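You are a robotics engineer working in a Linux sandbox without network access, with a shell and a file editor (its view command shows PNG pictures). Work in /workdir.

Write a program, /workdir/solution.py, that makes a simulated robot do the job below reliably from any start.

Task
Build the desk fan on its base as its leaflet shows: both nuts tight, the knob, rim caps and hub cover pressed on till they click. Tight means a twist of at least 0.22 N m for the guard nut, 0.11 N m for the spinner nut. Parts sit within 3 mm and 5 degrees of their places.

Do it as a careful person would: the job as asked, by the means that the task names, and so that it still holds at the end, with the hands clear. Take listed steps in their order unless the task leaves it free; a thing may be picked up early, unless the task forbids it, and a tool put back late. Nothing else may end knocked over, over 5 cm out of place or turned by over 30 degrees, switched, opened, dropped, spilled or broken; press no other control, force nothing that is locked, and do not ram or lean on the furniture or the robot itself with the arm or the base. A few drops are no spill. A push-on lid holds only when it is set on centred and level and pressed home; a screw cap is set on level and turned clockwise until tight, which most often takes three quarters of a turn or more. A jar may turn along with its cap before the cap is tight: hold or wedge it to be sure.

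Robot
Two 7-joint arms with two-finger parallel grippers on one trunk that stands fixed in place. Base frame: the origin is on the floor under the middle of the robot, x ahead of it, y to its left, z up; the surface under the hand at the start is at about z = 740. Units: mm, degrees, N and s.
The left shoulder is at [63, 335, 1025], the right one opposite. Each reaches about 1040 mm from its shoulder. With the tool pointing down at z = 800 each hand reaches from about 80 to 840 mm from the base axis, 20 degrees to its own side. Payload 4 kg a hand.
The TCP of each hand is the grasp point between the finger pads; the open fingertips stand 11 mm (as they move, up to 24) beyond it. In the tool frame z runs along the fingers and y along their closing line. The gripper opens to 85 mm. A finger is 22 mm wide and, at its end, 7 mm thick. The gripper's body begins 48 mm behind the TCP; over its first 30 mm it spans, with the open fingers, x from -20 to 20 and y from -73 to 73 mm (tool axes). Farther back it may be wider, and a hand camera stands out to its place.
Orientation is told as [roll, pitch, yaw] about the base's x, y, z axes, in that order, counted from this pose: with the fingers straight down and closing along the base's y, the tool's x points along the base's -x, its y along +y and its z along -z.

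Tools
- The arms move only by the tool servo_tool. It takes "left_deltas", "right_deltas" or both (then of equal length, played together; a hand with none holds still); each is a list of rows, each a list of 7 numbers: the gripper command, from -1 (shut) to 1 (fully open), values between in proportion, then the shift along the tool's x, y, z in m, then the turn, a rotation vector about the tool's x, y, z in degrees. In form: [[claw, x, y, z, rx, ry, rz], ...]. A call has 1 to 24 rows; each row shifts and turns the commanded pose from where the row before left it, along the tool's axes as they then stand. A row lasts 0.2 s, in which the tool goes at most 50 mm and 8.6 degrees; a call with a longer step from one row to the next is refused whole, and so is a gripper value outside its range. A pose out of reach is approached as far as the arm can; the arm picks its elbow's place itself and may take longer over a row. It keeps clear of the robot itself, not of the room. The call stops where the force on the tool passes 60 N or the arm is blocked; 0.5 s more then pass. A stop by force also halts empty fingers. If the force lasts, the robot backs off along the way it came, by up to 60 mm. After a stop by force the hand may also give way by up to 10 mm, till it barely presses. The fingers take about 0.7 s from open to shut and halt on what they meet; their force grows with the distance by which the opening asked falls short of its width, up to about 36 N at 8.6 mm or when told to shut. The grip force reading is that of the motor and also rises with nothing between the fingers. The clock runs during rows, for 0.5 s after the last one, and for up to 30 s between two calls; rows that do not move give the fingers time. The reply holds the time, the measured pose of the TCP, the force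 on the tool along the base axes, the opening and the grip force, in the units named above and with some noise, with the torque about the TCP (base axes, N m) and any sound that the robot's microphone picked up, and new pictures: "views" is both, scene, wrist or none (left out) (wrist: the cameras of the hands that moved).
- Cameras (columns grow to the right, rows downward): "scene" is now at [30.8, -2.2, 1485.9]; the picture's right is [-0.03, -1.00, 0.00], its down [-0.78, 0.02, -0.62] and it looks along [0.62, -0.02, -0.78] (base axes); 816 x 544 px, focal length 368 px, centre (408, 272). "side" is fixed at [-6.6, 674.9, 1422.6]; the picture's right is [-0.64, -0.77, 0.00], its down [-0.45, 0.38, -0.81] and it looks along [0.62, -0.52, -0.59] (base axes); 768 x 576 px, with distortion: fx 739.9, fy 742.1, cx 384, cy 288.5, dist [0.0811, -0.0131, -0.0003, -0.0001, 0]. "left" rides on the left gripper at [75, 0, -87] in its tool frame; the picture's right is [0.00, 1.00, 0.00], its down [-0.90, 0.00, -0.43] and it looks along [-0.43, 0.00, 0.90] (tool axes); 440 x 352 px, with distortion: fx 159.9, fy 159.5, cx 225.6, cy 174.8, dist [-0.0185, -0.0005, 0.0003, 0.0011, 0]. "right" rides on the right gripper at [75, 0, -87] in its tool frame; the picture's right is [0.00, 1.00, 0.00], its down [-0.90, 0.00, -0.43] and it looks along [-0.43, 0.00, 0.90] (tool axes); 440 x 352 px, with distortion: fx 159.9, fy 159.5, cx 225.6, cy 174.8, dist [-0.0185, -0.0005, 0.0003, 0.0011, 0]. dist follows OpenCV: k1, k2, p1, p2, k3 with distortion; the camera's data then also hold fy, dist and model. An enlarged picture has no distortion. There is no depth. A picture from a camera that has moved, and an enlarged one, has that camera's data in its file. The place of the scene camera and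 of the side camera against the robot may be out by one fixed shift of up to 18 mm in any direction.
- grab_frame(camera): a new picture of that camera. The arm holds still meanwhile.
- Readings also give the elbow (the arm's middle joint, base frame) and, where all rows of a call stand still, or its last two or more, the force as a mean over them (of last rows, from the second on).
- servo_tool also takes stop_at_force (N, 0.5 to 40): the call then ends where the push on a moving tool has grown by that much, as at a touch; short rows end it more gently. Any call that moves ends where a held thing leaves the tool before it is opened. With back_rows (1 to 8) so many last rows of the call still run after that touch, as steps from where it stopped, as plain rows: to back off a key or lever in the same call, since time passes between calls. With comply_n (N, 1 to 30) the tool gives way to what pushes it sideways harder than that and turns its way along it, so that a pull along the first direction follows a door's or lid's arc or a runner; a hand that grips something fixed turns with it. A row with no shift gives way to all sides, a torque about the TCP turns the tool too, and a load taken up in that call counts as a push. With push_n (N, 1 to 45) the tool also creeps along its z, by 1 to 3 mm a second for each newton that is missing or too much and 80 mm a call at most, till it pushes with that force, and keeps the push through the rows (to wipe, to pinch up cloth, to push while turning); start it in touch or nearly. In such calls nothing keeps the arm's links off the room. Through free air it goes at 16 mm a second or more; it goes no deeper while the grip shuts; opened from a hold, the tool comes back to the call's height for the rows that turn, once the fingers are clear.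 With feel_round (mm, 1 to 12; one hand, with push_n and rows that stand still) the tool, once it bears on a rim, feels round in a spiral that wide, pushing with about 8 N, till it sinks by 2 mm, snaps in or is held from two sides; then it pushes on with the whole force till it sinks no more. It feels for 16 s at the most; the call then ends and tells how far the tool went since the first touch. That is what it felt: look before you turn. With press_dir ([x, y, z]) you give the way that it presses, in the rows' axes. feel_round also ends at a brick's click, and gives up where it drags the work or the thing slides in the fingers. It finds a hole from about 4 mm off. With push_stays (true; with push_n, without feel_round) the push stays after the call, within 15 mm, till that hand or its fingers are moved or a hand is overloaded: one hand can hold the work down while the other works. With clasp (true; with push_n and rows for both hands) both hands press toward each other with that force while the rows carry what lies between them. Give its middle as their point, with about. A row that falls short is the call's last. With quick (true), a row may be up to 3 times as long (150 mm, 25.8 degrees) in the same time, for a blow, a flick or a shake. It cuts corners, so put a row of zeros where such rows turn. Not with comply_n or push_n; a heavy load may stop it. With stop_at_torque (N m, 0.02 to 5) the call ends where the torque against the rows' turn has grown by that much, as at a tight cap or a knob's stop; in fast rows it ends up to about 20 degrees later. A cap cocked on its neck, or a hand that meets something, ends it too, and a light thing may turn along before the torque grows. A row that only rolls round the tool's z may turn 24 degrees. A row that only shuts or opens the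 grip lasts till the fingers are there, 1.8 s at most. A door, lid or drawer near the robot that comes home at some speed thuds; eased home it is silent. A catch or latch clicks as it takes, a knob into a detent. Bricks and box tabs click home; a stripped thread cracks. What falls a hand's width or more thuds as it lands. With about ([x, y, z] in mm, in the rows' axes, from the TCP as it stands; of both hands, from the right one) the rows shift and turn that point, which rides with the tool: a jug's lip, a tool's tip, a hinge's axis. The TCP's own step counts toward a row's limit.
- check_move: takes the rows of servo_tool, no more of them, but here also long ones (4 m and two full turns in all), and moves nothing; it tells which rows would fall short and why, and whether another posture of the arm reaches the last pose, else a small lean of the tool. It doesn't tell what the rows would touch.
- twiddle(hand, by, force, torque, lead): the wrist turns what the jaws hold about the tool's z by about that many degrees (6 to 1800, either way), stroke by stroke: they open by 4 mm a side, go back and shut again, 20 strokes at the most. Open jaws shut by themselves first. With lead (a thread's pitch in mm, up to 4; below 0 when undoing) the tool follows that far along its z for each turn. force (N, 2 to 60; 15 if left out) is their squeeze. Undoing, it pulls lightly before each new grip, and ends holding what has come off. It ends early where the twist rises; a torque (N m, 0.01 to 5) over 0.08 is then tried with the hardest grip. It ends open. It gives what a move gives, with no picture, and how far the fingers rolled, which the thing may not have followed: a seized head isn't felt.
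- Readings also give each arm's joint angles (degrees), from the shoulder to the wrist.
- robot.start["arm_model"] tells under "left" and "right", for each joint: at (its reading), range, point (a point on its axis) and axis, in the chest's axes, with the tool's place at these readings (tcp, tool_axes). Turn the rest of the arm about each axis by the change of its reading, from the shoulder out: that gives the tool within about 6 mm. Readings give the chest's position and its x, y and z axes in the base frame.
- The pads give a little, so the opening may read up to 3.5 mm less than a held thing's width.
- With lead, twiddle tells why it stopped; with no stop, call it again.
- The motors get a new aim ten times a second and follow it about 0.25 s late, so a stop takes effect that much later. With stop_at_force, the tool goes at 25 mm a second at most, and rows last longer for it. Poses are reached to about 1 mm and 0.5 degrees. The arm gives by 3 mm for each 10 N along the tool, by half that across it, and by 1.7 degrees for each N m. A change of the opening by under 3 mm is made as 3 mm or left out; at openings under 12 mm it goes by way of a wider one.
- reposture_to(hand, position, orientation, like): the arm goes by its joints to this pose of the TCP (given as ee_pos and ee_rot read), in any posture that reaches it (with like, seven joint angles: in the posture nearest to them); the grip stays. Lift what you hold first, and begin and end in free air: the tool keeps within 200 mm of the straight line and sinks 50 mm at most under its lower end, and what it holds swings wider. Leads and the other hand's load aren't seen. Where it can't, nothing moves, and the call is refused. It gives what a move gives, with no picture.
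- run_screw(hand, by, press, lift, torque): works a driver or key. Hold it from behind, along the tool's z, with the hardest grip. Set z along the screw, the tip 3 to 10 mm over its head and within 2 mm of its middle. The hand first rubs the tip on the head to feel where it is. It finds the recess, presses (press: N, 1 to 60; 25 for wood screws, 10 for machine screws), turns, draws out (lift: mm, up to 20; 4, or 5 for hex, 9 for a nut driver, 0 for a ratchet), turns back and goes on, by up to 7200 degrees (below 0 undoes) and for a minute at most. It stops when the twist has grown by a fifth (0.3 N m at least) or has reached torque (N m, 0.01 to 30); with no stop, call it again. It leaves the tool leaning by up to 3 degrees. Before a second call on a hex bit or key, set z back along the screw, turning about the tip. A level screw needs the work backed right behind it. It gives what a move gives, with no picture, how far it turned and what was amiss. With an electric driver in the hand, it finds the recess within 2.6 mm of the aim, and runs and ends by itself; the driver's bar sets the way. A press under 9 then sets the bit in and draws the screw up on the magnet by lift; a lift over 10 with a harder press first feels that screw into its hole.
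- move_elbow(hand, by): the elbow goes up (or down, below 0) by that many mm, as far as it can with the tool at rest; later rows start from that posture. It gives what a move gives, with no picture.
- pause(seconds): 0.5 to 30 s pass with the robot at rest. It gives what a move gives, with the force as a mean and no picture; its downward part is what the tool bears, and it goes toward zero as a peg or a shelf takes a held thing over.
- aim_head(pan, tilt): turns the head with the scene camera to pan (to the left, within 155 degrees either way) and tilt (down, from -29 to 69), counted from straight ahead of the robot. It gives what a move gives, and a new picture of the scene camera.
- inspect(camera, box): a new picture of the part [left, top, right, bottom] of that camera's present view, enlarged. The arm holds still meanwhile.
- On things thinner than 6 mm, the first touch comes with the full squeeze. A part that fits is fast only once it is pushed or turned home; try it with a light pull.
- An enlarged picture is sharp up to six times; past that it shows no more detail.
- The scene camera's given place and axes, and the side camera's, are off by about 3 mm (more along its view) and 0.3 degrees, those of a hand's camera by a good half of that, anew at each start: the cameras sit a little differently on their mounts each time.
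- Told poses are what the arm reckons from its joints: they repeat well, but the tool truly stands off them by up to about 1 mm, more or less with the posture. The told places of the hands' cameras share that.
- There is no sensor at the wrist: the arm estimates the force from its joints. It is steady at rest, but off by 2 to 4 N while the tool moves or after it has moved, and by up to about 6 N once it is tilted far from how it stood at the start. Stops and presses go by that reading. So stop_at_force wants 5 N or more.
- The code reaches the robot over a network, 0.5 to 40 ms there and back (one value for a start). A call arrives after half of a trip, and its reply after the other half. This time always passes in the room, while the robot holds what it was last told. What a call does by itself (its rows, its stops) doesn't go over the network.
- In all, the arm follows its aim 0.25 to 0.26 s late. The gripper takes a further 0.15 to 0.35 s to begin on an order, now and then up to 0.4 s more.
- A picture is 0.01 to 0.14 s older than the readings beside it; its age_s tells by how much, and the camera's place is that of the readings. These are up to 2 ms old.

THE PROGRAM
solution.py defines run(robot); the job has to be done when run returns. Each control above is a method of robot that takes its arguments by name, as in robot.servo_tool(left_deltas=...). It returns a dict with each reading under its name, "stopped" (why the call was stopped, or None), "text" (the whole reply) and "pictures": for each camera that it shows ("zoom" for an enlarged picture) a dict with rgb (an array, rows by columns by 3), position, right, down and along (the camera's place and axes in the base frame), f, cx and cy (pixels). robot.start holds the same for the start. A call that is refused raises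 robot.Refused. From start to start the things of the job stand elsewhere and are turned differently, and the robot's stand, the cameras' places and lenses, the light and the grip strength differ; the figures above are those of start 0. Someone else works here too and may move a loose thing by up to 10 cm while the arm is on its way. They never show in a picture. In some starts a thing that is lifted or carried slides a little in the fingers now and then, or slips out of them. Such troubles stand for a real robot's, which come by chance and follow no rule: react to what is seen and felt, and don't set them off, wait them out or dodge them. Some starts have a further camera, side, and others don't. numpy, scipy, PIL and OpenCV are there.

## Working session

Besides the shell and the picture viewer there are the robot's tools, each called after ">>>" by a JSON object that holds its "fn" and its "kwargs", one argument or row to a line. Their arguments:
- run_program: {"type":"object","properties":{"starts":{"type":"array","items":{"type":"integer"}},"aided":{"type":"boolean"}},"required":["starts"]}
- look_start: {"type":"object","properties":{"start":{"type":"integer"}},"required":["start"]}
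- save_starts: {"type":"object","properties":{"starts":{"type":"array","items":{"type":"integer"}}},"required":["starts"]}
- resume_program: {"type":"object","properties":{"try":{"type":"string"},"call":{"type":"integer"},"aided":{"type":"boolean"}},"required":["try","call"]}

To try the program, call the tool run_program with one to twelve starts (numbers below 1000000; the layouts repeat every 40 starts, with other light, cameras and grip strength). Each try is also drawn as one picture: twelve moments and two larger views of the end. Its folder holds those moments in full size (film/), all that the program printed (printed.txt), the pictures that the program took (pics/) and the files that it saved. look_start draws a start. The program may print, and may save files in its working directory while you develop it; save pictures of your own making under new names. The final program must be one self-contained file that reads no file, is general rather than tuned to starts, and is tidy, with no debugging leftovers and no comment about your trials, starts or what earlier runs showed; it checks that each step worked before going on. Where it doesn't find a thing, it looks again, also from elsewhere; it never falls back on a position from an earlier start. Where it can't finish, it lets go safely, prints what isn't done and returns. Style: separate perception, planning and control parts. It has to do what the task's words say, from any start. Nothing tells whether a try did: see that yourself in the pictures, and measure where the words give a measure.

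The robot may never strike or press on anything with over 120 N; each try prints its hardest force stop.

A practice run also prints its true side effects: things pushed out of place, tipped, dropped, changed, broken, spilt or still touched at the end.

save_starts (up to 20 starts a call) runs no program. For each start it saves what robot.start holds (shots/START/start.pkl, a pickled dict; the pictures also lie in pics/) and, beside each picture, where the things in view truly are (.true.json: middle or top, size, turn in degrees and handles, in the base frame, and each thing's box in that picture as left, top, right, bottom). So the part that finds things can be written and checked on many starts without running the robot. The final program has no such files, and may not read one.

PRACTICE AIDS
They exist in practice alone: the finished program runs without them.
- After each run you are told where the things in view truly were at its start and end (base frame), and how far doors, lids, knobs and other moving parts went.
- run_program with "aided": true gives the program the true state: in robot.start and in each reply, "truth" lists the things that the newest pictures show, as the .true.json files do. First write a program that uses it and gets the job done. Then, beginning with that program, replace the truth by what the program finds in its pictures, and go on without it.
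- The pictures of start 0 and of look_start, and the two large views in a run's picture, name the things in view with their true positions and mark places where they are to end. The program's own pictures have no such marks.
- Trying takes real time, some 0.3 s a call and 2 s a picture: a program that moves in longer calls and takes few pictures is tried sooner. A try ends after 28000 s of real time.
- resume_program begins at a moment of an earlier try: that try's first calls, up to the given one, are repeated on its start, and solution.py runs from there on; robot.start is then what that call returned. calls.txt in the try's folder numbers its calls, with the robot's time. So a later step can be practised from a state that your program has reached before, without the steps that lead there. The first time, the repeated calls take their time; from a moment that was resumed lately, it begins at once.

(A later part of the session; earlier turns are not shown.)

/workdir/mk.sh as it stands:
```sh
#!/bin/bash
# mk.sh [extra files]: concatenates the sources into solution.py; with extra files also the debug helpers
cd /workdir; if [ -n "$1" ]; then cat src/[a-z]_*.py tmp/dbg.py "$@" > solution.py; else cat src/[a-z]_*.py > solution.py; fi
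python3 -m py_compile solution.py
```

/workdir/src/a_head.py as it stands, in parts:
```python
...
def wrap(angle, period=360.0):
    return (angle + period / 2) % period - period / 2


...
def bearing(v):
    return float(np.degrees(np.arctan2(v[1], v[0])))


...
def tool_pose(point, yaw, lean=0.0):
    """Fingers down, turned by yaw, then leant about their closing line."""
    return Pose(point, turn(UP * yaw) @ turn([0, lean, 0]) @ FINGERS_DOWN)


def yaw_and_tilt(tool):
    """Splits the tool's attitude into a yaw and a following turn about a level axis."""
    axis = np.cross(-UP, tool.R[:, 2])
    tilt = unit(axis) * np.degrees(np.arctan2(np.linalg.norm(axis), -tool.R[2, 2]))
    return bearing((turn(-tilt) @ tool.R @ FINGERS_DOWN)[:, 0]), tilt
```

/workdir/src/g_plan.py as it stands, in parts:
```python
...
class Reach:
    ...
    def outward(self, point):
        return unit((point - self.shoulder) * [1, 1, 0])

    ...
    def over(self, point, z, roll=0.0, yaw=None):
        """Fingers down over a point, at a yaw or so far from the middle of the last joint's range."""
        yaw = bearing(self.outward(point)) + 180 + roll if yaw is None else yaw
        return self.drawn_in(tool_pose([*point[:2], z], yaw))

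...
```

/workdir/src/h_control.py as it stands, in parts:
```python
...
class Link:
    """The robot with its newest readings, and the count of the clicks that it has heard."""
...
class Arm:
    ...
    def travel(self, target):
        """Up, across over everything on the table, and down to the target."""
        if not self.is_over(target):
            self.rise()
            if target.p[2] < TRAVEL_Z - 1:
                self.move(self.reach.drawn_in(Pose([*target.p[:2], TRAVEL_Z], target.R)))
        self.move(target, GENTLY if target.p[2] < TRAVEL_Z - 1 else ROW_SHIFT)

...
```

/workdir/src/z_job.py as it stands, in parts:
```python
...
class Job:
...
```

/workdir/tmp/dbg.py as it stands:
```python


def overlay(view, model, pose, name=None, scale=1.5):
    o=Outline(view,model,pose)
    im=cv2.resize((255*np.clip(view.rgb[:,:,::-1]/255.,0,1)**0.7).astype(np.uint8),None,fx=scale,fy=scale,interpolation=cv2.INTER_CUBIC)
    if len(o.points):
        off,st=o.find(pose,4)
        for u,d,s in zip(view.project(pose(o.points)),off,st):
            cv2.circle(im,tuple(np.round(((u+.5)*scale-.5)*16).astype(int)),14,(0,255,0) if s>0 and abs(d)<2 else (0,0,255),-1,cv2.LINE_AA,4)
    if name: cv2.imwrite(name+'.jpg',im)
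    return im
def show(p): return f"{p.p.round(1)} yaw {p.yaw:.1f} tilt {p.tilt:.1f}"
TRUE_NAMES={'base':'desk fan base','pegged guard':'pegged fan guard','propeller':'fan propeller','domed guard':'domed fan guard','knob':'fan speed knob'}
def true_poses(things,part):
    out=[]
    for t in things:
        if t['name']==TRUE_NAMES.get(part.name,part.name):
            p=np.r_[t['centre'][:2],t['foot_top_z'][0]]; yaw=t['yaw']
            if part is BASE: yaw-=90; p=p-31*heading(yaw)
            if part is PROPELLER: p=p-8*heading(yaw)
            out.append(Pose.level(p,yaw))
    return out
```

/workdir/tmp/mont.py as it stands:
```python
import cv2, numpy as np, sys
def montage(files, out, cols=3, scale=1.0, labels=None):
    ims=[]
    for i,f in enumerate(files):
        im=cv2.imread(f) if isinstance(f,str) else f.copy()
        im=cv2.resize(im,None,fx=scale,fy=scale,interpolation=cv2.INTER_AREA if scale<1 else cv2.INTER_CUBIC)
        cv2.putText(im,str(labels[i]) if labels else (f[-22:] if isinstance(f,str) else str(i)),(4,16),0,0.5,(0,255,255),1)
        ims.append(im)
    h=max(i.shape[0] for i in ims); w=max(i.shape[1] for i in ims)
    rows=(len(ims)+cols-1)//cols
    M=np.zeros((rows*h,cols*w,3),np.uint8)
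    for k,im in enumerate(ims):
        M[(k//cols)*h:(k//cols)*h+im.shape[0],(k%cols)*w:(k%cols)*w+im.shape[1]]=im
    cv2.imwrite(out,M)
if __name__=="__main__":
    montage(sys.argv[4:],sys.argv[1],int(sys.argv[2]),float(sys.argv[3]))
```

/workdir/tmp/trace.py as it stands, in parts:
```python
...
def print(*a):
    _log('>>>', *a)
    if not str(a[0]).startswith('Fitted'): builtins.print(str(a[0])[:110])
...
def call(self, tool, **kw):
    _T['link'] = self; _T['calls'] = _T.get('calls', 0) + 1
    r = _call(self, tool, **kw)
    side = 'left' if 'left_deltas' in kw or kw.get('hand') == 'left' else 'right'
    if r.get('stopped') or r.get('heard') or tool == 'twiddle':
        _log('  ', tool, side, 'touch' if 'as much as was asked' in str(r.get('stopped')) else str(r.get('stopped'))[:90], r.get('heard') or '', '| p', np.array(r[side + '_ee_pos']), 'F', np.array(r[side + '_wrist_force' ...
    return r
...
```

```bash
cd /workdir && cat > tmp/e26.py <<'EOF'

_c2 = Link.call
def call2(self, tool, **kw):
    r = _c2(self, tool, **kw)
    if tool in ('servo_tool', 'reposture_to', 'move_elbow'):
        s = 'left' if 'left_deltas' in kw or kw.get('hand') == 'left' else 'right'
        builtins.print(r['clock'], tool[:5], s, r[s + '_ee_pos'], r[s + '_ee_rot'][2], [round(v) for v in r[s + '_joint angles']], [l[:150] for l in r['text'].splitlines() if not l.startswith(('left', 'right', 'chest', 'head', 'clock'))])
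    return r
Link.call = call2
def run(robot):
    job = Job(robot)
    a = job.arms[0]
    def rep(p):
        like = [-bearing(a.reach.outward(p.p)), 15, 0, 95, 0, 70, a.wrist_sense * wrap(yaw_and_tilt(p)[0] - bearing(a.reach.outward(p.p)) - 180)]
        builtins.print('like', np.round(like))
        job.link.call('reposture_to', hand='left', position=p.p.tolist(), orientation=[0, 0, yaw_and_tilt(p)[0]], like=[float(v) for v in like])
        a.aim = a.pose
    park = tool_pose([400, 480, 1080], 90)
    try:
        a.travel(park); rep(park)
        for p, roll in (((564, 59), 90), ((564, 59), -130), ((340, -100), 0), ((340, -100), 140), ((640, 300), -140), ((400, 420), 140), ((300, 0), -140)):
            a.travel(a.reach.over(np.r_[p, 0], 985, roll))
        job.link.call('move_elbow', hand='left', by=300); a.aim = a.pose
        a.travel(park)
        job.link.call('move_elbow', hand='left', by=300); a.aim = a.pose
        rep(park)
        rep(tool_pose([500, 100, 1050], -100))
    except Trouble as t:
        builtins.print(t)
EOF
./mk.sh tmp/trace.py tmp/e26.py
```

```text
(no output)
```

>>> {"fn": "run_program", "kwargs": {
  "starts": [8],
  "aided": true
}}

```text
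start 8: the program ran to its end; ended at 24 s after 9 calls; force stops 0; side effects: none; picture: runs/027_start8/film.png
truly, at the start (base frame, mm): desk fan base middle [531.0, 65.0, 818.0], turned -98.0 degrees; pegged fan guard middle [630.0, 274.0, 770.0], turned -88.0 degrees; fan propeller middle [357.0, -138.0, 753.0], turned -150.0 degrees; domed fan guard middle [630.0, -141.0, 767.0], turned -174.0 degrees; guard nut middle [679.0, 416.0, 750.0], turned -88.0 degrees; spinner nut middle [609.0, 413.0, 751.0], turned -88.0 degrees; rim cap middle [495.0, 354.0, 751.0], turned -88.0 degrees; rim cap middle [497.0, 304.0, 751.0], turned -88.0 degrees; rim cap middle [499.0, 254.0, 751.0], turned -88.0 degrees; rim cap middle [501.0, 204.0, 751.0], turned -88.0 degrees; hub cover middle [493.0, -350.0, 752.0], turned 165.0 degrees; fan speed knob middle [468.0, 437.0, 752.0], turned 53.0 degrees; fan nuts tray middle [598.0, 313.0, 745.0], turned -88.0 degrees; fan blade tray middle [611.0, -205.0, 745.0], turned -90.0 degrees
truly, at the end (base frame, mm): desk fan base middle [531.0, 65.0, 818.0], turned -98.0 degrees; pegged fan guard middle [630.0, 274.0, 770.0], turned -88.0 degrees; fan propeller middle [357.0, -138.0, 753.0], turned -150.0 degrees; domed fan guard middle [630.0, -141.0, 767.0], turned -174.0 degrees; guard nut middle [679.0, 416.0, 750.0], turned -88.0 degrees; spinner nut middle [609.0, 413.0, 751.0], turned -88.0 degrees; rim cap middle [495.0, 354.0, 751.0], turned -88.0 degrees; rim cap middle [497.0, 304.0, 751.0], turned -88.0 degrees; rim cap middle [499.0, 254.0, 751.0], turned -88.0 degrees; rim cap middle [501.0, 204.0, 751.0], turned -88.0 degrees; hub cover middle [493.0, -350.0, 752.0], turned 165.0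 degrees; fan speed knob middle [468.0, 437.0, 752.0], turned 53.0 degrees; fan blade tray middle [611.0, -205.0, 745.0], turned -90.0 degrees; fan nuts tray middle [598.0, 313.0, 745.0], turned -88.0 degrees
3.2 servo left [399.3, 480.4, 1080.0] 90.2 [95, -24, 95, 93, 24, 86, 88] []
like [-24.  15.   0.  95.   0.  70. 114.]
9.2 repos left [400.0, 479.7, 1080.1] 90.2 [-25, 8, -2, 91, 0, 80, 113] []
13.8 servo left [561.9, 57.8, 986.7] -118.6 [38, 39, 21, 63, -13, 80, -81] []
14.7 servo left [563.9, 59.3, 985.4] -118.1 [38, 39, 21, 63, -13, 80, -81] []
20.0 servo left [564.2, 59.3, 985.1] 53.3 [18, 41, -22, 61, 14, 80, 90] []
21.5 servo left [564.0, 58.9, 985.1] 21.8 [15, 42, -29, 61, 19, 81, 118] []
23.0 servo left [492.2, 12.7, 980.8] 57.1 [22, 36, -23, 72, 11, 75, 79] []
23.8 servo left [492.0, 12.5, 981.0] 57.1 [22, 36, -23, 72, 11, 75, 79] []
24.5 servo left [492.0, 12.5, 981.0] 57.1 [22, 36, -23, 72, 11, 75, 79] []
the left arm does not reach [ 340. -100.  985.]
```

```bash
cd /workdir && sed -i 's/^    park = tool_pose/    job.arms[1].park()\n    park = tool_pose/' tmp/e26.py && ./mk.sh tmp/trace.py tmp/e26.py
```

```text
(no output)
```

>>> {"fn": "run_program", "kwargs": {
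  "starts": [8],
  "aided": true
}}

```text
start 8: the program ran to its end; ended at 78 s after 20 calls; force stops 0; side effects: none; picture: runs/028_start8/film.png
truly, at the start (base frame, mm): desk fan base middle [531.0, 65.0, 818.0], turned -98.0 degrees; pegged fan guard middle [630.0, 274.0, 770.0], turned -88.0 degrees; fan propeller middle [357.0, -138.0, 753.0], turned -150.0 degrees; domed fan guard middle [630.0, -141.0, 767.0], turned -174.0 degrees; guard nut middle [679.0, 416.0, 750.0], turned -88.0 degrees; spinner nut middle [609.0, 413.0, 751.0], turned -88.0 degrees; rim cap middle [495.0, 354.0, 751.0], turned -88.0 degrees; rim cap middle [497.0, 304.0, 751.0], turned -88.0 degrees; rim cap middle [499.0, 254.0, 751.0], turned -88.0 degrees; rim cap middle [501.0, 204.0, 751.0], turned -88.0 degrees; hub cover middle [493.0, -350.0, 752.0], turned 165.0 degrees; fan speed knob middle [468.0, 437.0, 752.0], turned 53.0 degrees; fan nuts tray middle [598.0, 313.0, 745.0], turned -88.0 degrees; fan blade tray middle [611.0, -205.0, 745.0], turned -90.0 degrees
truly, at the end (base frame, mm): desk fan base middle [531.0, 65.0, 818.0], turned -98.0 degrees; pegged fan guard middle [630.0, 274.0, 770.0], turned -88.0 degrees; fan propeller middle [357.0, -138.0, 753.0], turned -150.0 degrees; domed fan guard middle [630.0, -141.0, 767.0], turned -174.0 degrees; guard nut middle [679.0, 416.0, 750.0], turned -88.0 degrees; spinner nut middle [609.0, 413.0, 751.0], turned -88.0 degrees; rim cap middle [495.0, 354.0, 751.0], turned -88.0 degrees; rim cap middle [497.0, 304.0, 751.0], turned -88.0 degrees; rim cap middle [499.0, 254.0, 751.0], turned -88.0 degrees; rim cap middle [501.0, 204.0, 751.0], turned -88.0 degrees; hub cover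 middle [493.0, -350.0, 752.0], turned 165.0 degrees; fan speed knob middle [468.0, 437.0, 752.0], turned 53.0 degrees; stock card middle [90.0, -567.0, 851.0], turned -176.0 degrees; fan nuts tray middle [598.0, 313.0, 745.0], turned -88.0 degrees; fan blade tray middle [611.0, -205.0, 745.0], turned -90.0 degrees
2.9 servo right [330.1, -480.6, 1050.1] -59.8 [-23, 1, 6, 105, 0, 74, 150] []
6.0 servo left [399.6, 479.8, 1080.2] 90.1 [95, -24, 95, 93, 24, 86, 88] []
like [-24.  15.   0.  95.   0.  70. 114.]
12.1 repos left [400.1, 480.1, 1079.7] 89.9 [-25, 9, -2, 91, 0, 81, 114] []
16.8 servo left [565.1, 58.7, 986.3] -118.2 [33, 39, 11, 62, -7, 80, -86] []
17.8 servo left [563.6, 58.6, 985.2] -118.2 [33, 39, 10, 62, -7, 79, -85] []
23.2 servo left [563.8, 59.5, 984.7] 52.9 [13, 42, -33, 61, 22, 82, 85] []
24.7 servo left [564.5, 59.4, 985.4] 21.7 [10, 44, -40, 61, 27, 83, 114] []
28.0 servo left [339.7, -99.5, 984.5] 122.9 [46, 32, -18, 76, 10, 73, -8] []
32.3 servo left [340.1, -99.8, 984.2] -97.1 [66, 30, 15, 77, -8, 73, -134] []
37.7 servo left [588.4, 231.3, 984.4] 76.1 [-2, 36, -23, 70, 14, 76, 84] []
39.4 servo left [640.9, 300.1, 984.3] 37.2 [-11, 44, -31, 58, 21, 83, 128] []
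44.7 servo left [488.7, 375.7, 985.0] -134.3 [2, 20, 11, 94, -4, 66, -36] []
48.2 servo left [400.0, 419.6, 984.5] -24.4 [12, 10, 32, 108, -6, 63, -133] []
53.5 servo left [345.4, 190.2, 984.9] 144.6 [25, 6, -2, 113, 0, 62, 9] []
58.3 servo left [299.3, -0.6, 984.6] -14.4 [31, 20, -31, 97, 11, 66, 129] []
59.8 move_ left [299.4, -0.4, 984.9] -14.4 [48, 17, -8, 98, 3, 65, 138] []
63.3 servo left [400.1, 481.1, 1079.7] 90.0 [4, 9, 33, 92, -5, 81, 120] []
64.2 move_ left [400.0, 480.6, 1079.9] 89.9 [4, 9, 33, 92, -5, 81, 120] []
like [-24.  15.   0.  95.   0.  70. 114.]
66.5 repos left [400.2, 479.8, 1080.3] 89.9 [-26, 9, -2, 91, 0, 81, 114] []
like [  28.   15.    0.   95.    0.   70. -108.]
78.0 repos left [499.9, 100.4, 1050.3] -100.3 [37, 26, 16, 72, -7, 82, -101] []
```

```bash
cd /workdir
sed -n 88,122p runs/025_start4/trace.txt | grep -v "stroke\|  push " | sed 's/ cpu .*//; s/  */ /g; s/\[ /[/g' | cut -c1-190; echo; sed -n 44,72p runs/025_start8/trace.txt | sed 's/ cpu .*//; s/  */ /g; s/\[ /[/g' | cut -c1-190; echo;  sed -n 170,202p runs/025_start8/trace.txt | sed 's/ cpu .*//; s/  */ /g; s/\[ /[/g' | cut -c1-190
```

```text
[345.2 #151] o029_locate_base [410.6 36.6 740. ] yaw -167.8 tilt 0.0 s 0.86 moved [-0.6 1.3 -0.1] err [0.4 -1.4 -0. ] yaw -0.8
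[345.2 #151] o030_locate_seated_guard_nut [410.6 36.5 845. ] yaw -167.8 tilt 0.0 s 0.78 moved [0. -0.1 0.8] err [-0.4 -0.5 1. ]
[349.5 #153] >>> Fitted the guard nut.
[349.5 #153] take right propeller 
[352.1 #155] (move repeated) right [326.7 -42.8 985. ] wrist 46
[357.8 #158] o031_locate_propeller [531.2 -126.3 744. ] yaw 1.6 tilt 0.0 s 1.00 moved [3.2 5.7 -0. ] err [-0.1 0.8 -0. ]
[362.3 #160] lowered right touch False at [1. -0.2 0.3] F [-0.7 -0.2 -0.5] foot 
[364.1 #161] gripped [532. -126.5 782.9] [0.1 0. -158.5] w 37.7 wrist 10 grasp [-0.7 -0. 38.9]
[365.8 #162] put_on right propeller
[368.7 #165] o032_locate_base [410.7 38.1 740. ] yaw -167.0 tilt 0.0 s 0.98 moved [0.1 1.5 0. ] err [0.5 0.1 -0. ] yaw 0.0
[368.7 #166] o033_locate_held_propeller [455. -57.2 946. ] yaw -136.8 tilt 0.1 s 0.45 moved [0.4 0.3 -0. ] err [1.3 1.1 1. ]
[368.7 #166] free [-1.9 -1.1 -2.3] tilt 1.3 s 0.47
[368.7 #166] >>> Trouble: the propeller is not seen in the fingers.
[368.7 #166] free_hands
[368.7 #166] set_down right
[371.5 #168] (move repeated) right [320.6 -159.7 985. ] wrist -2
[378.1 #170] servo_tool right touch | p [320.7 -160. 778.7] F [-0.9 0.1 0.5] w 37.2
[378.1 #170] lowered right touch True at [0.1 -0.3 5.8] F [-0.9 0.1 0.5] foot [320.2 -160.4 -0.2]
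[388.6 #175] (move repeated) right [330. -480. 1050.] wrist 129
[388.6 #175] survey
[389.7 #178] o034_locate_base [407.2 35.4 740. ] yaw -167.1 tilt 0.0 s 0.95 moved [-3.4 -2.7 0. ] err [-3. -2.6 0. ] yaw -0.1
[389.7 #178] loose [('domed guard', [634.0, -312.0]), ('propeller', [314.0, -162.0]), ('hub cover', [506.0, -358.0]), ('spinner nut', [602.0, 418.0]), ('rim cap', [484.0, 212.0]), ('rim cap'
[394.3 #180] o035_locate_base [410.4 36.9 740. ] yaw -167.1 tilt 0.0 s 0.99 moved [3.2 1.6 0. ] err [0.2 -1. 0. ] yaw -0.1
[394.3 #180] o036_locate_turned_base [410.4 37. 740. ] yaw -167.1 tilt 0.0 s 0.98 moved [-0. 0. -0.] err [0.2 -1. 0. ] yaw -0.1
[399.0 #182] o037_locate_base [410.6 37.1 740. ] yaw -167.1 tilt 0.0 s 0.94 moved [0.2 0.1 -0. ] err [0.4 -0.9 -0. ] yaw -0.1
[399.0 #182] o038_locate_seated_propeller [410.6 37. 861.7] yaw -167.1 tilt 0.0 s 0.35 moved [-0. -0. 0.7] err [90.9 196.4 121.7]
[403.5 #184] (move repeated) left [330. 480. 1050.] wrist -150
[403.5 #184] take right propeller 
[410.0 #187] o039_locate_propeller [320. -158.8 740. ] yaw 3.0 tilt 0.0 s 0.98 moved [6. 3.2 -0. ] err [0.3 0.6 -0. ]
[414.7 #189] lowered right touch False at [-0.3 -0. 0. ] F [-1.8 1.8 0.6] foot 
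[416.5 #190] gripped [319.7 -158.8 778.6] [0. 0.3 -147.1] w 36.7 wrist 24 grasp [0. 0. 38.6]
[418.4 #191] put_on right propeller
[421.6 #194] o040_locate_base [411. 38.1 740. ] yaw -167.0 tilt 0.0 s 0.98 moved [0.4 1. 0. ] err [0.8 0.1 0. ] yaw 0.0
[421.6 #195] o041_locate_held_propeller [456.5 -55.7 946. ] yaw -136.0 tilt 0.2 s 0.56 moved [-0.4 -0.2 -0. ] err [1.2 0.2 -0. ]
[421.6 #195] free [-1.2 -1. -1.7] tilt 0.6 s 0.61

[144.7 #82] push left [-0.9 0.9 16.4] p [269.6 70.2 807.7]
[148.1 #86] o015_locate_base [373.8 55.7 739.9] yaw 172.0 tilt 0.0 s 1.00 moved [0. -0.2 -0. ] err [-0.9 -1.9 -0.1] yaw 0.0
[148.1 #86] o016_locate_seated_knob [269.5 70.5 767.9] yaw 172.0 tilt 0.0 s 0.89 moved [0.1 0.1 -0.4] err [-1.5 -2.5 -0.1]
[148.1 #86] >>> Fitted the knob.
[148.1 #86] take left pegged guard 
[153.5 #89] (move repeated) left [636. 355.4 985. ] wrist -9
[156.7 #91] o017_locate_pegged_guard [631.5 271.4 744. ] yaw 2.4 tilt 0.0 s 0.97 moved [-4.5 -4.6 0. ] err [1.5 -2.6 0. ] yaw 0.4
[161.5 #93] lowered left touch False at [-0. -0.7 -0.4] F [0.2 -2. -0.1] foot 
[162.8 #94] gripped [628. 350. 789.1] [0.2 0. -177.9] w 4.4 wrist -10 grasp [0.6 78.6 45.4]
[164.6 #95] put_on left pegged guard
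[168.8 #98] o018_locate_base [376. 55. 739.9] yaw 171.9 tilt 0.1 s 0.98 moved [2.2 -0.8 -0. ] err [1.3 -2.7 -0.1] yaw -0.1
[168.8 #99] o019_locate_held_pegged_guard [326.5 -69.5 939.4] yaw -8.4 tilt 0.2 s 0.84 moved [1.3 -2. -0. ] err [0.5 -2.5 0.4] yaw -1.4
[168.8 #99] free [0.1 -0.3 -0.1] tilt 0.3 s 0.88
[178.8 #103] servo_tool left touch | p [385.9 134.5 887.9] F [1.1 -1.1 -0.7] w 4.4
[178.8 #103] lowered left touch True at [1. -0.4 5.3] F [1.1 -1.1 -0.7] foot [377. 54.2 103.1]
[183.7 #107] o020_locate_base [376.1 55.4 739.9] yaw 171.9 tilt 0.1 s 0.77 moved [0.2 0.4 -0. ] err [1.4 -2.3 -0.1] yaw -0.1
[183.7 #107] o021_locate_seated_pegged_guard [377.3 54.9 841.9] yaw 173.7 tilt 4.6 s 0.98 moved [1.2 -0.4 1.7] err [-0.7 -2.1 5.9] TRUETILT 5 yaw -0.3
[183.7 #107] >>> Trouble: the pegged guard is not on its seat.
[183.7 #107] free_hands
[188.2 #108] survey
[189.2 #111] o022_locate_base [376.6 56.3 739.9] yaw 171.8 tilt 0.1 s 0.61 moved [0.5 1. 0. ] err [1.9 -1.4 -0.1] yaw -0.2
[189.2 #111] loose [('domed guard', [634.0, -144.0]), ('propeller', [362.0, -136.0]), ('hub cover', [494.0, -352.0]), ('guard nut', [680.0, 416.0]), ('spinner nut', [612.0, 414.0]), ('rim ca
[194.6 #113] (move repeated) left [376.6 56.3 985. ] wrist -9
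[194.6 #114] o023_locate_base [373.7 55.1 739.9] yaw 171.8 tilt 0.1 s 0.64 moved [-2.9 -1.2 0. ] err [-1. -2.6 -0.1] yaw -0.2
[194.6 #114] o024_locate_turned_base [373.7 55.1 739.9] yaw 171.8 tilt 0.0 s 0.65 moved [0. -0. -0.] err [-1. -2.6 -0.1] yaw -0.2
[197.1 #116] o025_locate_base [374.2 55.1 739.9] yaw 171.8 tilt 0.0 s 0.85 moved [0.5 -0. -0. ] err [-0.5 -2.6 -0.1] yaw -0.2
[197.1 #116] o026_locate_seated_pegged_guard [375.4 54.9 841.9] yaw 173.6 tilt 4.7 s 0.98 moved [1.2 -0.2 1.7] err [-2.6 -2.1 5.9] TRUETILT 5 yaw -0.4
[197.1 #116] take left pegged guard 
[200.8 #119] o027_locate_pegged_guard [377.2 54.5 841.9] yaw 173.6 tilt 4.7 s 0.93 moved [1.8 -0.4 0. ] err [-0.8 -2.5 5.9] TRUETILT 5 yaw -0.4

[652.2 #258] >>> Fitted the spinner nut.
[652.2 #258] take right domed guard 
[655.1 #260] (move repeated) right [257.5 24. 985. ] wrist 14
[661.8 #263] o056_locate_domed_guard [618.3 -136.1 744. ] yaw 24.7 tilt 0.0 s 0.41 moved [-15.7 7.9 0. ] err [28.3 -4.1 0. ] yaw 17.7
[661.8 #263] >>> Trouble: the domed guard is not where it was.
[661.8 #263] free_hands
[673.5 #266] survey
[674.5 #269] o057_locate_base [378.9 50.8 739.6] yaw 168.8 tilt 0.0 s 0.94 moved [3.3 -4.7 0. ] err [3.5 -2.3 -0.4] yaw -0.2
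[674.5 #269] loose [('domed guard', [562.0, -124.0]), ('hub cover', [494.0, -352.0]), ('rim cap', [502.0, 202.0]), ('rim cap', [500.0, 252.0]), ('rim cap', [496.0, 352.0]), ('rim cap', [498.
[679.0 #271] o058_locate_base [375.5 50. 739.6] yaw 168.8 tilt 0.0 s 0.96 moved [-3.4 -0.7 -0. ] err [0.1 -3. -0.4] yaw -0.2
[679.0 #271] o059_locate_turned_base [375.4 50.1 739.6] yaw 168.8 tilt 0.0 s 0.95 moved [-0.1 0.1 -0. ] err [0. -3. -0.4] yaw -0.2
[684.8 #273] o060_locate_base [375.6 49.9 739.6] yaw 168.8 tilt 0.0 s 0.57 moved [0.1 -0.2 -0. ] err [0.1 -3.2 -0.4] yaw -0.2
[684.8 #273] o061_locate_seated_domed_guard [376.5 54.9 877.2] yaw 164.1 tilt 0.4 s 0.30 moved [1.2 5.4 1. ] err [-180.5 176.9 133.2] yaw -22.9
[688.2 #274] take right domed guard 
[699.4 #278] o062_locate_domed_guard [557.7 -121.4 744. ] yaw 6.8 tilt 0.0 s 0.85 moved [-4.3 2.6 0. ] err [0.7 0.6 0. ] yaw -0.2
[703.2 #280] lowered right touch False at [0.2 0. 0.3] F [0.9 0.8 -0.4] foot 
[705.0 #281] gripped [557.9 -121.6 804.2] [0.1 -0.1 -153.3] w 30.0 wrist 136 grasp [0. -0. 60.2]
[706.7 #282] put_on right domed guard
[709.8 #285] o063_locate_base [376.6 53.8 739.6] yaw 168.6 tilt 0.0 s 0.97 moved [1. 4. 0.] err [1.2 0.7 -0.4] yaw -0.4
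[709.8 #286] o064_locate_held_domed_guard [366.1 -82.8 924.7] yaw -10.5 tilt 0.4 s 0.82 moved [-0. 1.4 -0. ] err [0.1 1.2 0.7] yaw 0.5
[709.8 #286] free [0. 0. -0.] tilt 0.5 s 0.82
[716.9 #289] servo_tool right touch | p [376.6 52.2 936. ] F [0.6 -1.1 -0.1] w 30.0
[716.9 #289] lowered right touch True at [0.2 0.1 2.6] F [0.6 -1.1 -0.1] foot [376.3 53.4 135.8]
[720.7 #293] o065_locate_base [376.8 53.8 739.6] yaw 168.7 tilt 0.0 s 0.94 moved [0.2 0. -0. ] err [1.4 0.8 -0.4] yaw -0.3
[720.7 #293] o066_locate_seated_domed_guard [376.2 53.1 876.3] yaw 169.0 tilt 0.1 s 0.80 moved [-0.3 -0.3 0.1] err [0.2 1.1 0.3] yaw 0.0
[720.7 #293] >>> Fitted the domed guard.
[729.7 #296] (move repeated) right [330. -480. 1050.] wrist -50
[729.7 #296] take left rim cap 
[736.6 #299] o067_locate_rim_cap [501.7 201. 744. ] yaw -3.6 tilt 0.0 s 0.98 moved [-0.3 -1. -0. ] err [0.7 -3. -0. ]
[741.8 #301] lowered left touch False at [-0.3 -0.6 0.2] F [3.7 -1. -2.4] foot 
[743.1 #302] gripped [497.1 202.4 771.2] [0. 0. 166.4] w 14.8 wrist 48 grasp [4.8 0. 27.2]
[745.0 #303] put_on left rim cap
[750.8 #307] >>> Trouble: the left arm does not reach [298. 0. 985.].
```

```bash
cd /workdir && ls runs/025_start*/o*held_propeller.jpg && python3 tmp/mont.py tmp/m.png 3 1.3 $(ls runs/025_start{4,3,5,6,7}/o*held_propeller.jpg)
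```

```text
runs/025_start0/o032_locate_held_propeller.jpg
runs/025_start3/o032_locate_held_propeller.jpg
runs/025_start4/o033_locate_held_propeller.jpg
runs/025_start4/o041_locate_held_propeller.jpg
runs/025_start5/o032_locate_held_propeller.jpg
runs/025_start6/o032_locate_held_propeller.jpg
runs/025_start7/o034_locate_held_propeller.jpg
runs/025_start8/o044_locate_held_propeller.jpg
```

View /workdir/tmp/m.png

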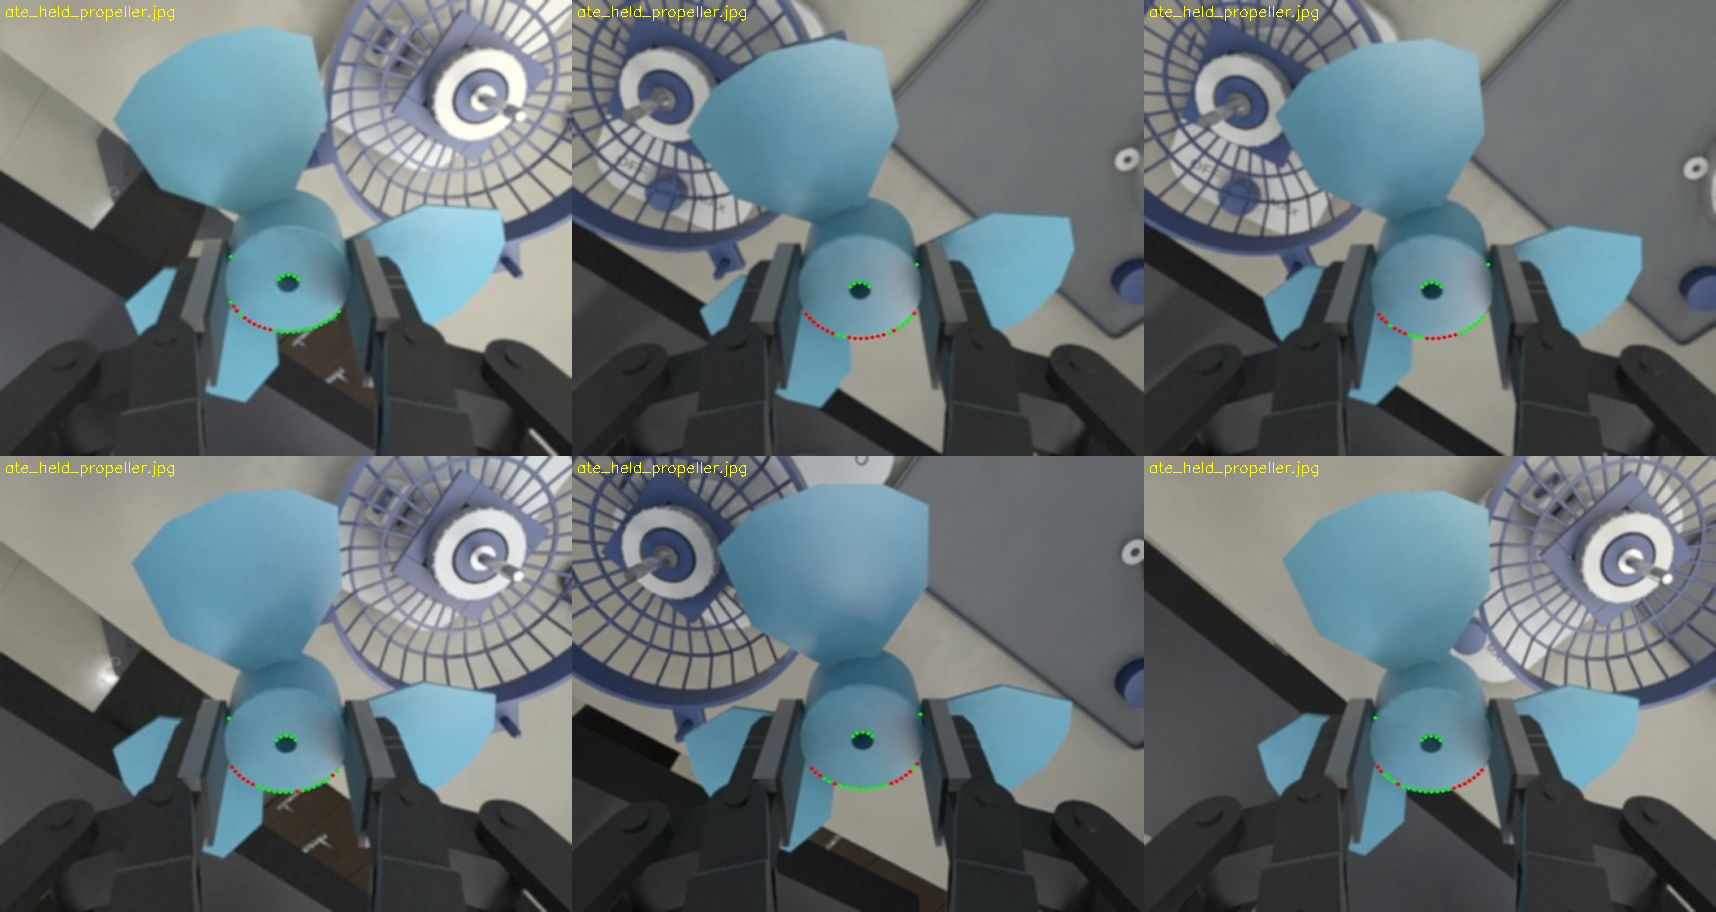

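```bash
cd /workdir && for p in knob guard_nut propeller spinner rim_cap hub_cover pegged domed; do echo == $p; cat runs/025_start*/trace.txt | grep -A1 "locate_held_$p" | grep -v '^--' | sed 's/ cpu .*//; s/  */ /g; s/\[ /[/g' | paste - - | sed 's/.*tilt [0-9.]* s \([0-9.]*\) moved \(\[[^]]*\]\)\(.*\)\t.*free/\1 \2\3 | free/' | cut -c1-120 | head -14; done
```

```text
== knob
0.96 [0.3 0.4 0. ] err [1. 0.1 -0.3] | free [0.4 -0.5 1.1] tilt 1.8 s 1.00
0.56 [-2. 1.7 -0. ] err [-1.2 0.5 -2.5] TRUETILT 1 | free [2. -1.6 3. ] tilt 3.6 s 0.97
0.54 [0.2 0. 0. ] err [-1.8 0.7 -2.2] TRUETILT 1 | free [1.9 -1.6 2.8] tilt 2.0 s 0.97
0.53 [0.1 0.1 -0. ] err [-0.9 0.6 -2.4] TRUETILT 1 | free [1.7 -1.5 2.8] tilt 3.7 s 0.97
0.96 [-0.2 0.2 0. ] err [-0. 0.9 0. ] | free [0. 0. 0.3] tilt 2.3 s 0.95
0.95 [0. -0.4 0. ] err [0.1 -0.2 0.4] | free [0.4 -0.1 0.7] tilt 2.4 s 0.97
0.99 [0.2 0.5 0. ] err [0.3 -0.5 0.3] | free [0.3 -0.3 0.7] tilt 1.5 s 0.97
0.89 [1.4 -1. -0. ] err [1.1 -1.2 0.3] | free [-0.2 0.4 -0.2] tilt 3.0 s 0.93
0.88 [1.1 1.1 0. ] err [0.6 0.8 0.3] TRUETILT 1 | free [-0.4 0.1 -0.1] tilt 3.6 s 0.85
0.94 [-0.7 -1.4 0. ] err [-1.4 -1.1 0.2] | free [-0.1 -0.1 0.3] tilt 3.1 s 0.91
0.69 [-2.4 -1.5 0. ] err [-1.1 -3. 0.5] TRUETILT 1 | free [0.5 0.2 0.2] tilt 4.3 s 0.80
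== guard_nut
0.57 [-0.4 0.8 0. ] err [-0.7 1.5 0. ] | free [0.3 -0.1 0.3] tilt 1.0 s 0.60
0.72 [-0.6 0.7 0. ] err [-0.5 -0.5 -0.4] | free [0.9 -0.7 1.7] tilt 0.7 s 0.85
0.74 [0.6 0.2 0. ] err [-0.3 -0.9 0.2] | free [0.9 -0.7 1.4] tilt 0.5 s 0.80
0.68 [-0.9 0.2 0. ] err [0.2 -0.4 -0.3] | free [0.8 -0.5 1.3] tilt 0.1 s 0.83
0.79 [0.9 1. 0. ] err [0.1 1.4 0.4] | free [0.4 -0.3 0.7] tilt 0.3 s 0.79
0.59 [-1.1 -0.6 0. ] err [-2. 0.3 0. ] | free [1.1 -1.1 1.8] tilt 0.6 s 0.74
0.81 [-2.1 -1.2 0. ] err [-1.2 -1.6 -0.3] | free [0.7 -0.7 1.2] tilt 0.7 s 0.80
== propeller
0.79 [0.2 0.6 -0. ] err [0.5 1.1 0.8] TRUETILT 1 | free [-1.1 -0.3 -1.2] tilt 1.2 s 0.77
0.72 [0.5 -1. 0. ] err [-0.9 -2.2 -0.5] | free [0.1 -0.4 -0.1] tilt 0.7 s 0.69
0.45 [0.4 0.3 -0. ] err [1.3 1.1 1. ] | free [-1.9 -1.1 -2.3] tilt 1.3 s 0.47
0.56 [-0.4 -0.2 -0. ] err [1.2 0.2 -0. ] | free [-1.2 -1. -1.7] tilt 0.6 s 0.61
0.71 [0.6 -0.7 0. ] err [-0. -1. 1.1] TRUETILT 1 | free [-0.9 -1. -1.2] tilt 1.1 s 0.71
0.63 [0.3 0.9 -0. ] err [0.2 -0. 0.5] | free [-0.2 -0.1 -0.4] tilt 0.4 s 0.64
0.64 [0.5 -0.7 0. ] err [0.6 -0.2 0.5] | free [-0.6 -0.2 -0.3] tilt 1.2 s 0.64
0.83 [-0.3 1.2 -0. ] err [0.4 1.4 -0.1] | free [-1.1 -1.6 -1.9] tilt 0.6 s 0.86
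== spinner
0.65 [0.6 -0.2 0. ] err [0.3 0.5 -0.5] | free [0.3 -0.5 1.7] tilt 4.2 s 0.99
0.91 [0. -0.2 0. ] err [1. -0.2 -0.3] | free [0.3 0. 1. ] tilt 4.4 s 0.96
0.79 [0.1 0.2 0. ] err [0.4 -0.9 0.4] | free [0.1 -0.5 1.1] tilt 3.0 s 0.99
0.90 [0.6 -0.7 0. ] err [0.4 -0.9 0.2] | free [0.4 0. 1.1] tilt 4.3 s 0.96
0.93 [0.9 0.5 0. ] err [0.2 0. -0.3] | free [0.5 -0.4 1.3] tilt 2.0 s 0.99
0.84 [-1.4 -1.6 0. ] err [-1.8 -0.9 0.2] | free [0.7 0. 0.9] tilt 3.3 s 0.86
0.83 [-1.9 -1.8 0. ] err [-0.7 -2.9 -0.3] | free [0.8 -0.1 1. ] tilt 3.8 s 0.88
== rim_cap
1.00 [-0.5 0.1 -0. ] err [-0.2 0.6 0.6] | free [-0.3 -0.4 1.6] tilt 5.2 s 1.00
1.00 [1.2 -0.4 0. ] err [1. 0.4 0.4] | free [0.3 -0.2 1. ] tilt 3.2 s 1.00
0.64 [0.5 0.1 -0. ] err [0.9 0.3 0.2] TRUETILT 1 | free [0.4 -0.4 1.5] tilt 4.7 s 0.64
0.60 [0.6 -0.1 -0. ] err [1.4 0.3 -0.1] | free [0.5 -0.3 1.4] tilt 3.8 s 0.61
0.70 [-0.5 -0.3 -0. ] err [0.3 0.4 -0. ] TRUETILT 1 | free [0.4 -0.3 1.5] tilt 5.1 s 0.69
1.00 [0. 0.5 0. ] err [0.2 0.4 0.4] | free [0.2 0.3 0.8] tilt 2.0 s 1.00
1.00 [0.1 -0.2 -0. ] err [0.4 -0.8 0.4] | free [-0.2 0.1 -0.2] tilt 0.7 s 1.00
1.00 [-0.4 -0.1 -0. ] err [-0.9 -1.1 -0.1] | free [-0.1 -0.2 0.7] tilt 2.6 s 1.00
1.00 [0.6 -0.4 0. ] err [-0.1 -0.7 -0.2] TRUETILT 1 | free [0.3 0. 0.4] tilt 1.3 s 1.00
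1.00 [0.4 -0. -0. ] err [-0.3 -1.2 -0.5] | free [-0. 0.1 0.2] tilt 1.7 s 1.00
1.00 [0.2 0.2 -0. ] err [0.8 -1. -0. ] | free [-0.1 0.2 -0.1] tilt 1.4 s 1.00
1.00 [0.1 -0.3 0. ] err [0.3 0.1 -0.2] | free [0.2 0.3 0.8] tilt 2.2 s 1.00
1.00 [0.2 0.3 -0. ] err [0.6 -1.1 -0.4] | free [-0.2 0.2 -0.4] tilt 1.4 s 1.00
1.00 [-0. -0.5 0. ] err [0.4 0.2 0.2] TRUETILT 1 | free [0.4 0.6 1.5] tilt 3.1 s 1.00
== hub_cover
0.95 [0.5 -0.4 0. ] err [0.2 -1.2 0. ] | free [0.1 0. 0.2] tilt 1.6 s 0.94
0.84 [0.5 -1.3 0. ] err [0.6 -1.1 -0.2] | free [0.2 0.2 0.4] tilt 1.8 s 0.87
0.63 [0.1 0.9 0. ] err [-1.4 -0.1 -0.2] | free [0.6 0.6 0.9] tilt 1.2 s 0.88
0.88 [0.3 -0.1 0. ] err [0.8 0.8 -0.5] | free [-0. -0. 0.1] tilt 1.2 s 0.89
== pegged
0.86 [0.2 1.2 0. ] err [1. 0.3 1.3] yaw 0.3 | free [-0.3 0.9 1.4] tilt 0.6 s 0.84
0.93 [0.4 1.7 -0. ] err [0.2 0.5 0.3] yaw -0.3 | free [-0. -0.1 0.1] tilt 0.4 s 0.95
0.96 [1.6 1.6 0. ] err [0.1 -0.8 0.1] yaw -0.0 | free [-0.2 0.5 0.8] tilt 0.6 s 0.95
0.92 [-0.6 -0.2 0. ] err [0.5 -0.4 1.4] yaw -0.4 | free [-0.2 0.6 0.9] tilt 0.6 s 0.92
0.97 [-0.5 2.6 0. ] err [-0.9 0.7 1.5] yaw -0.3 | free [-0.1 0.2 0.6] tilt 0.5 s 0.96
0.96 [-2.1 -1. 0. ] err [-0.9 -2.2 0.3] yaw 0.3 | free [-0.2 0.7 1.1] tilt 0.6 s 0.96
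0.84 [1.3 -2. -0. ] err [0.5 -2.5 0.4] yaw -1.4 | free [0.1 -0.3 -0.1] tilt 0.3 s 0.88
0.85 [1.5 -1.5 -0. ] err [1.2 -1.7 1.2] yaw -0.3 | free [0. -0.3 -0.1] tilt 0.5 s 0.87
== domed
0.77 [-0. 0.4 0. ] err [0.9 1.4 0.8] yaw -0.1 | free [-0. 0. 0.2] tilt 0.1 s 0.76
0.82 [0.3 -1.7 0. ] err [-0.5 -1.7 -0.8] yaw 0.3 | free [-0. 0.1 1.1] tilt 0.1 s 0.81
0.76 [0.5 0.8 0. ] err [1. 0.2 0.9] yaw -0.0 | free [-0. 0.1 0.6] tilt 0.3 s 0.78
0.77 [0.1 -1.8 0. ] err [1.1 -0.6 1.2] yaw 0.4 | free [-0.1 0. 0.6] tilt 0.2 s 0.77
0.84 [0.1 1.3 0. ] err [-0.5 0.4 1.2] yaw 0.3 | free [-0. -0. 0.6] tilt 0.2 s 0.83
0.81 [0.4 -0.4 0. ] err [0.8 -0.8 1.2] yaw 0.1 | free [-0.1 0. 0.3] tilt 0.4 s 0.80
0.82 [-0. 1.4 -0. ] err [0.1 1.2 0.7] yaw 0.5 | free [0. 0. -0.] tilt 0.5 s 0.82
```

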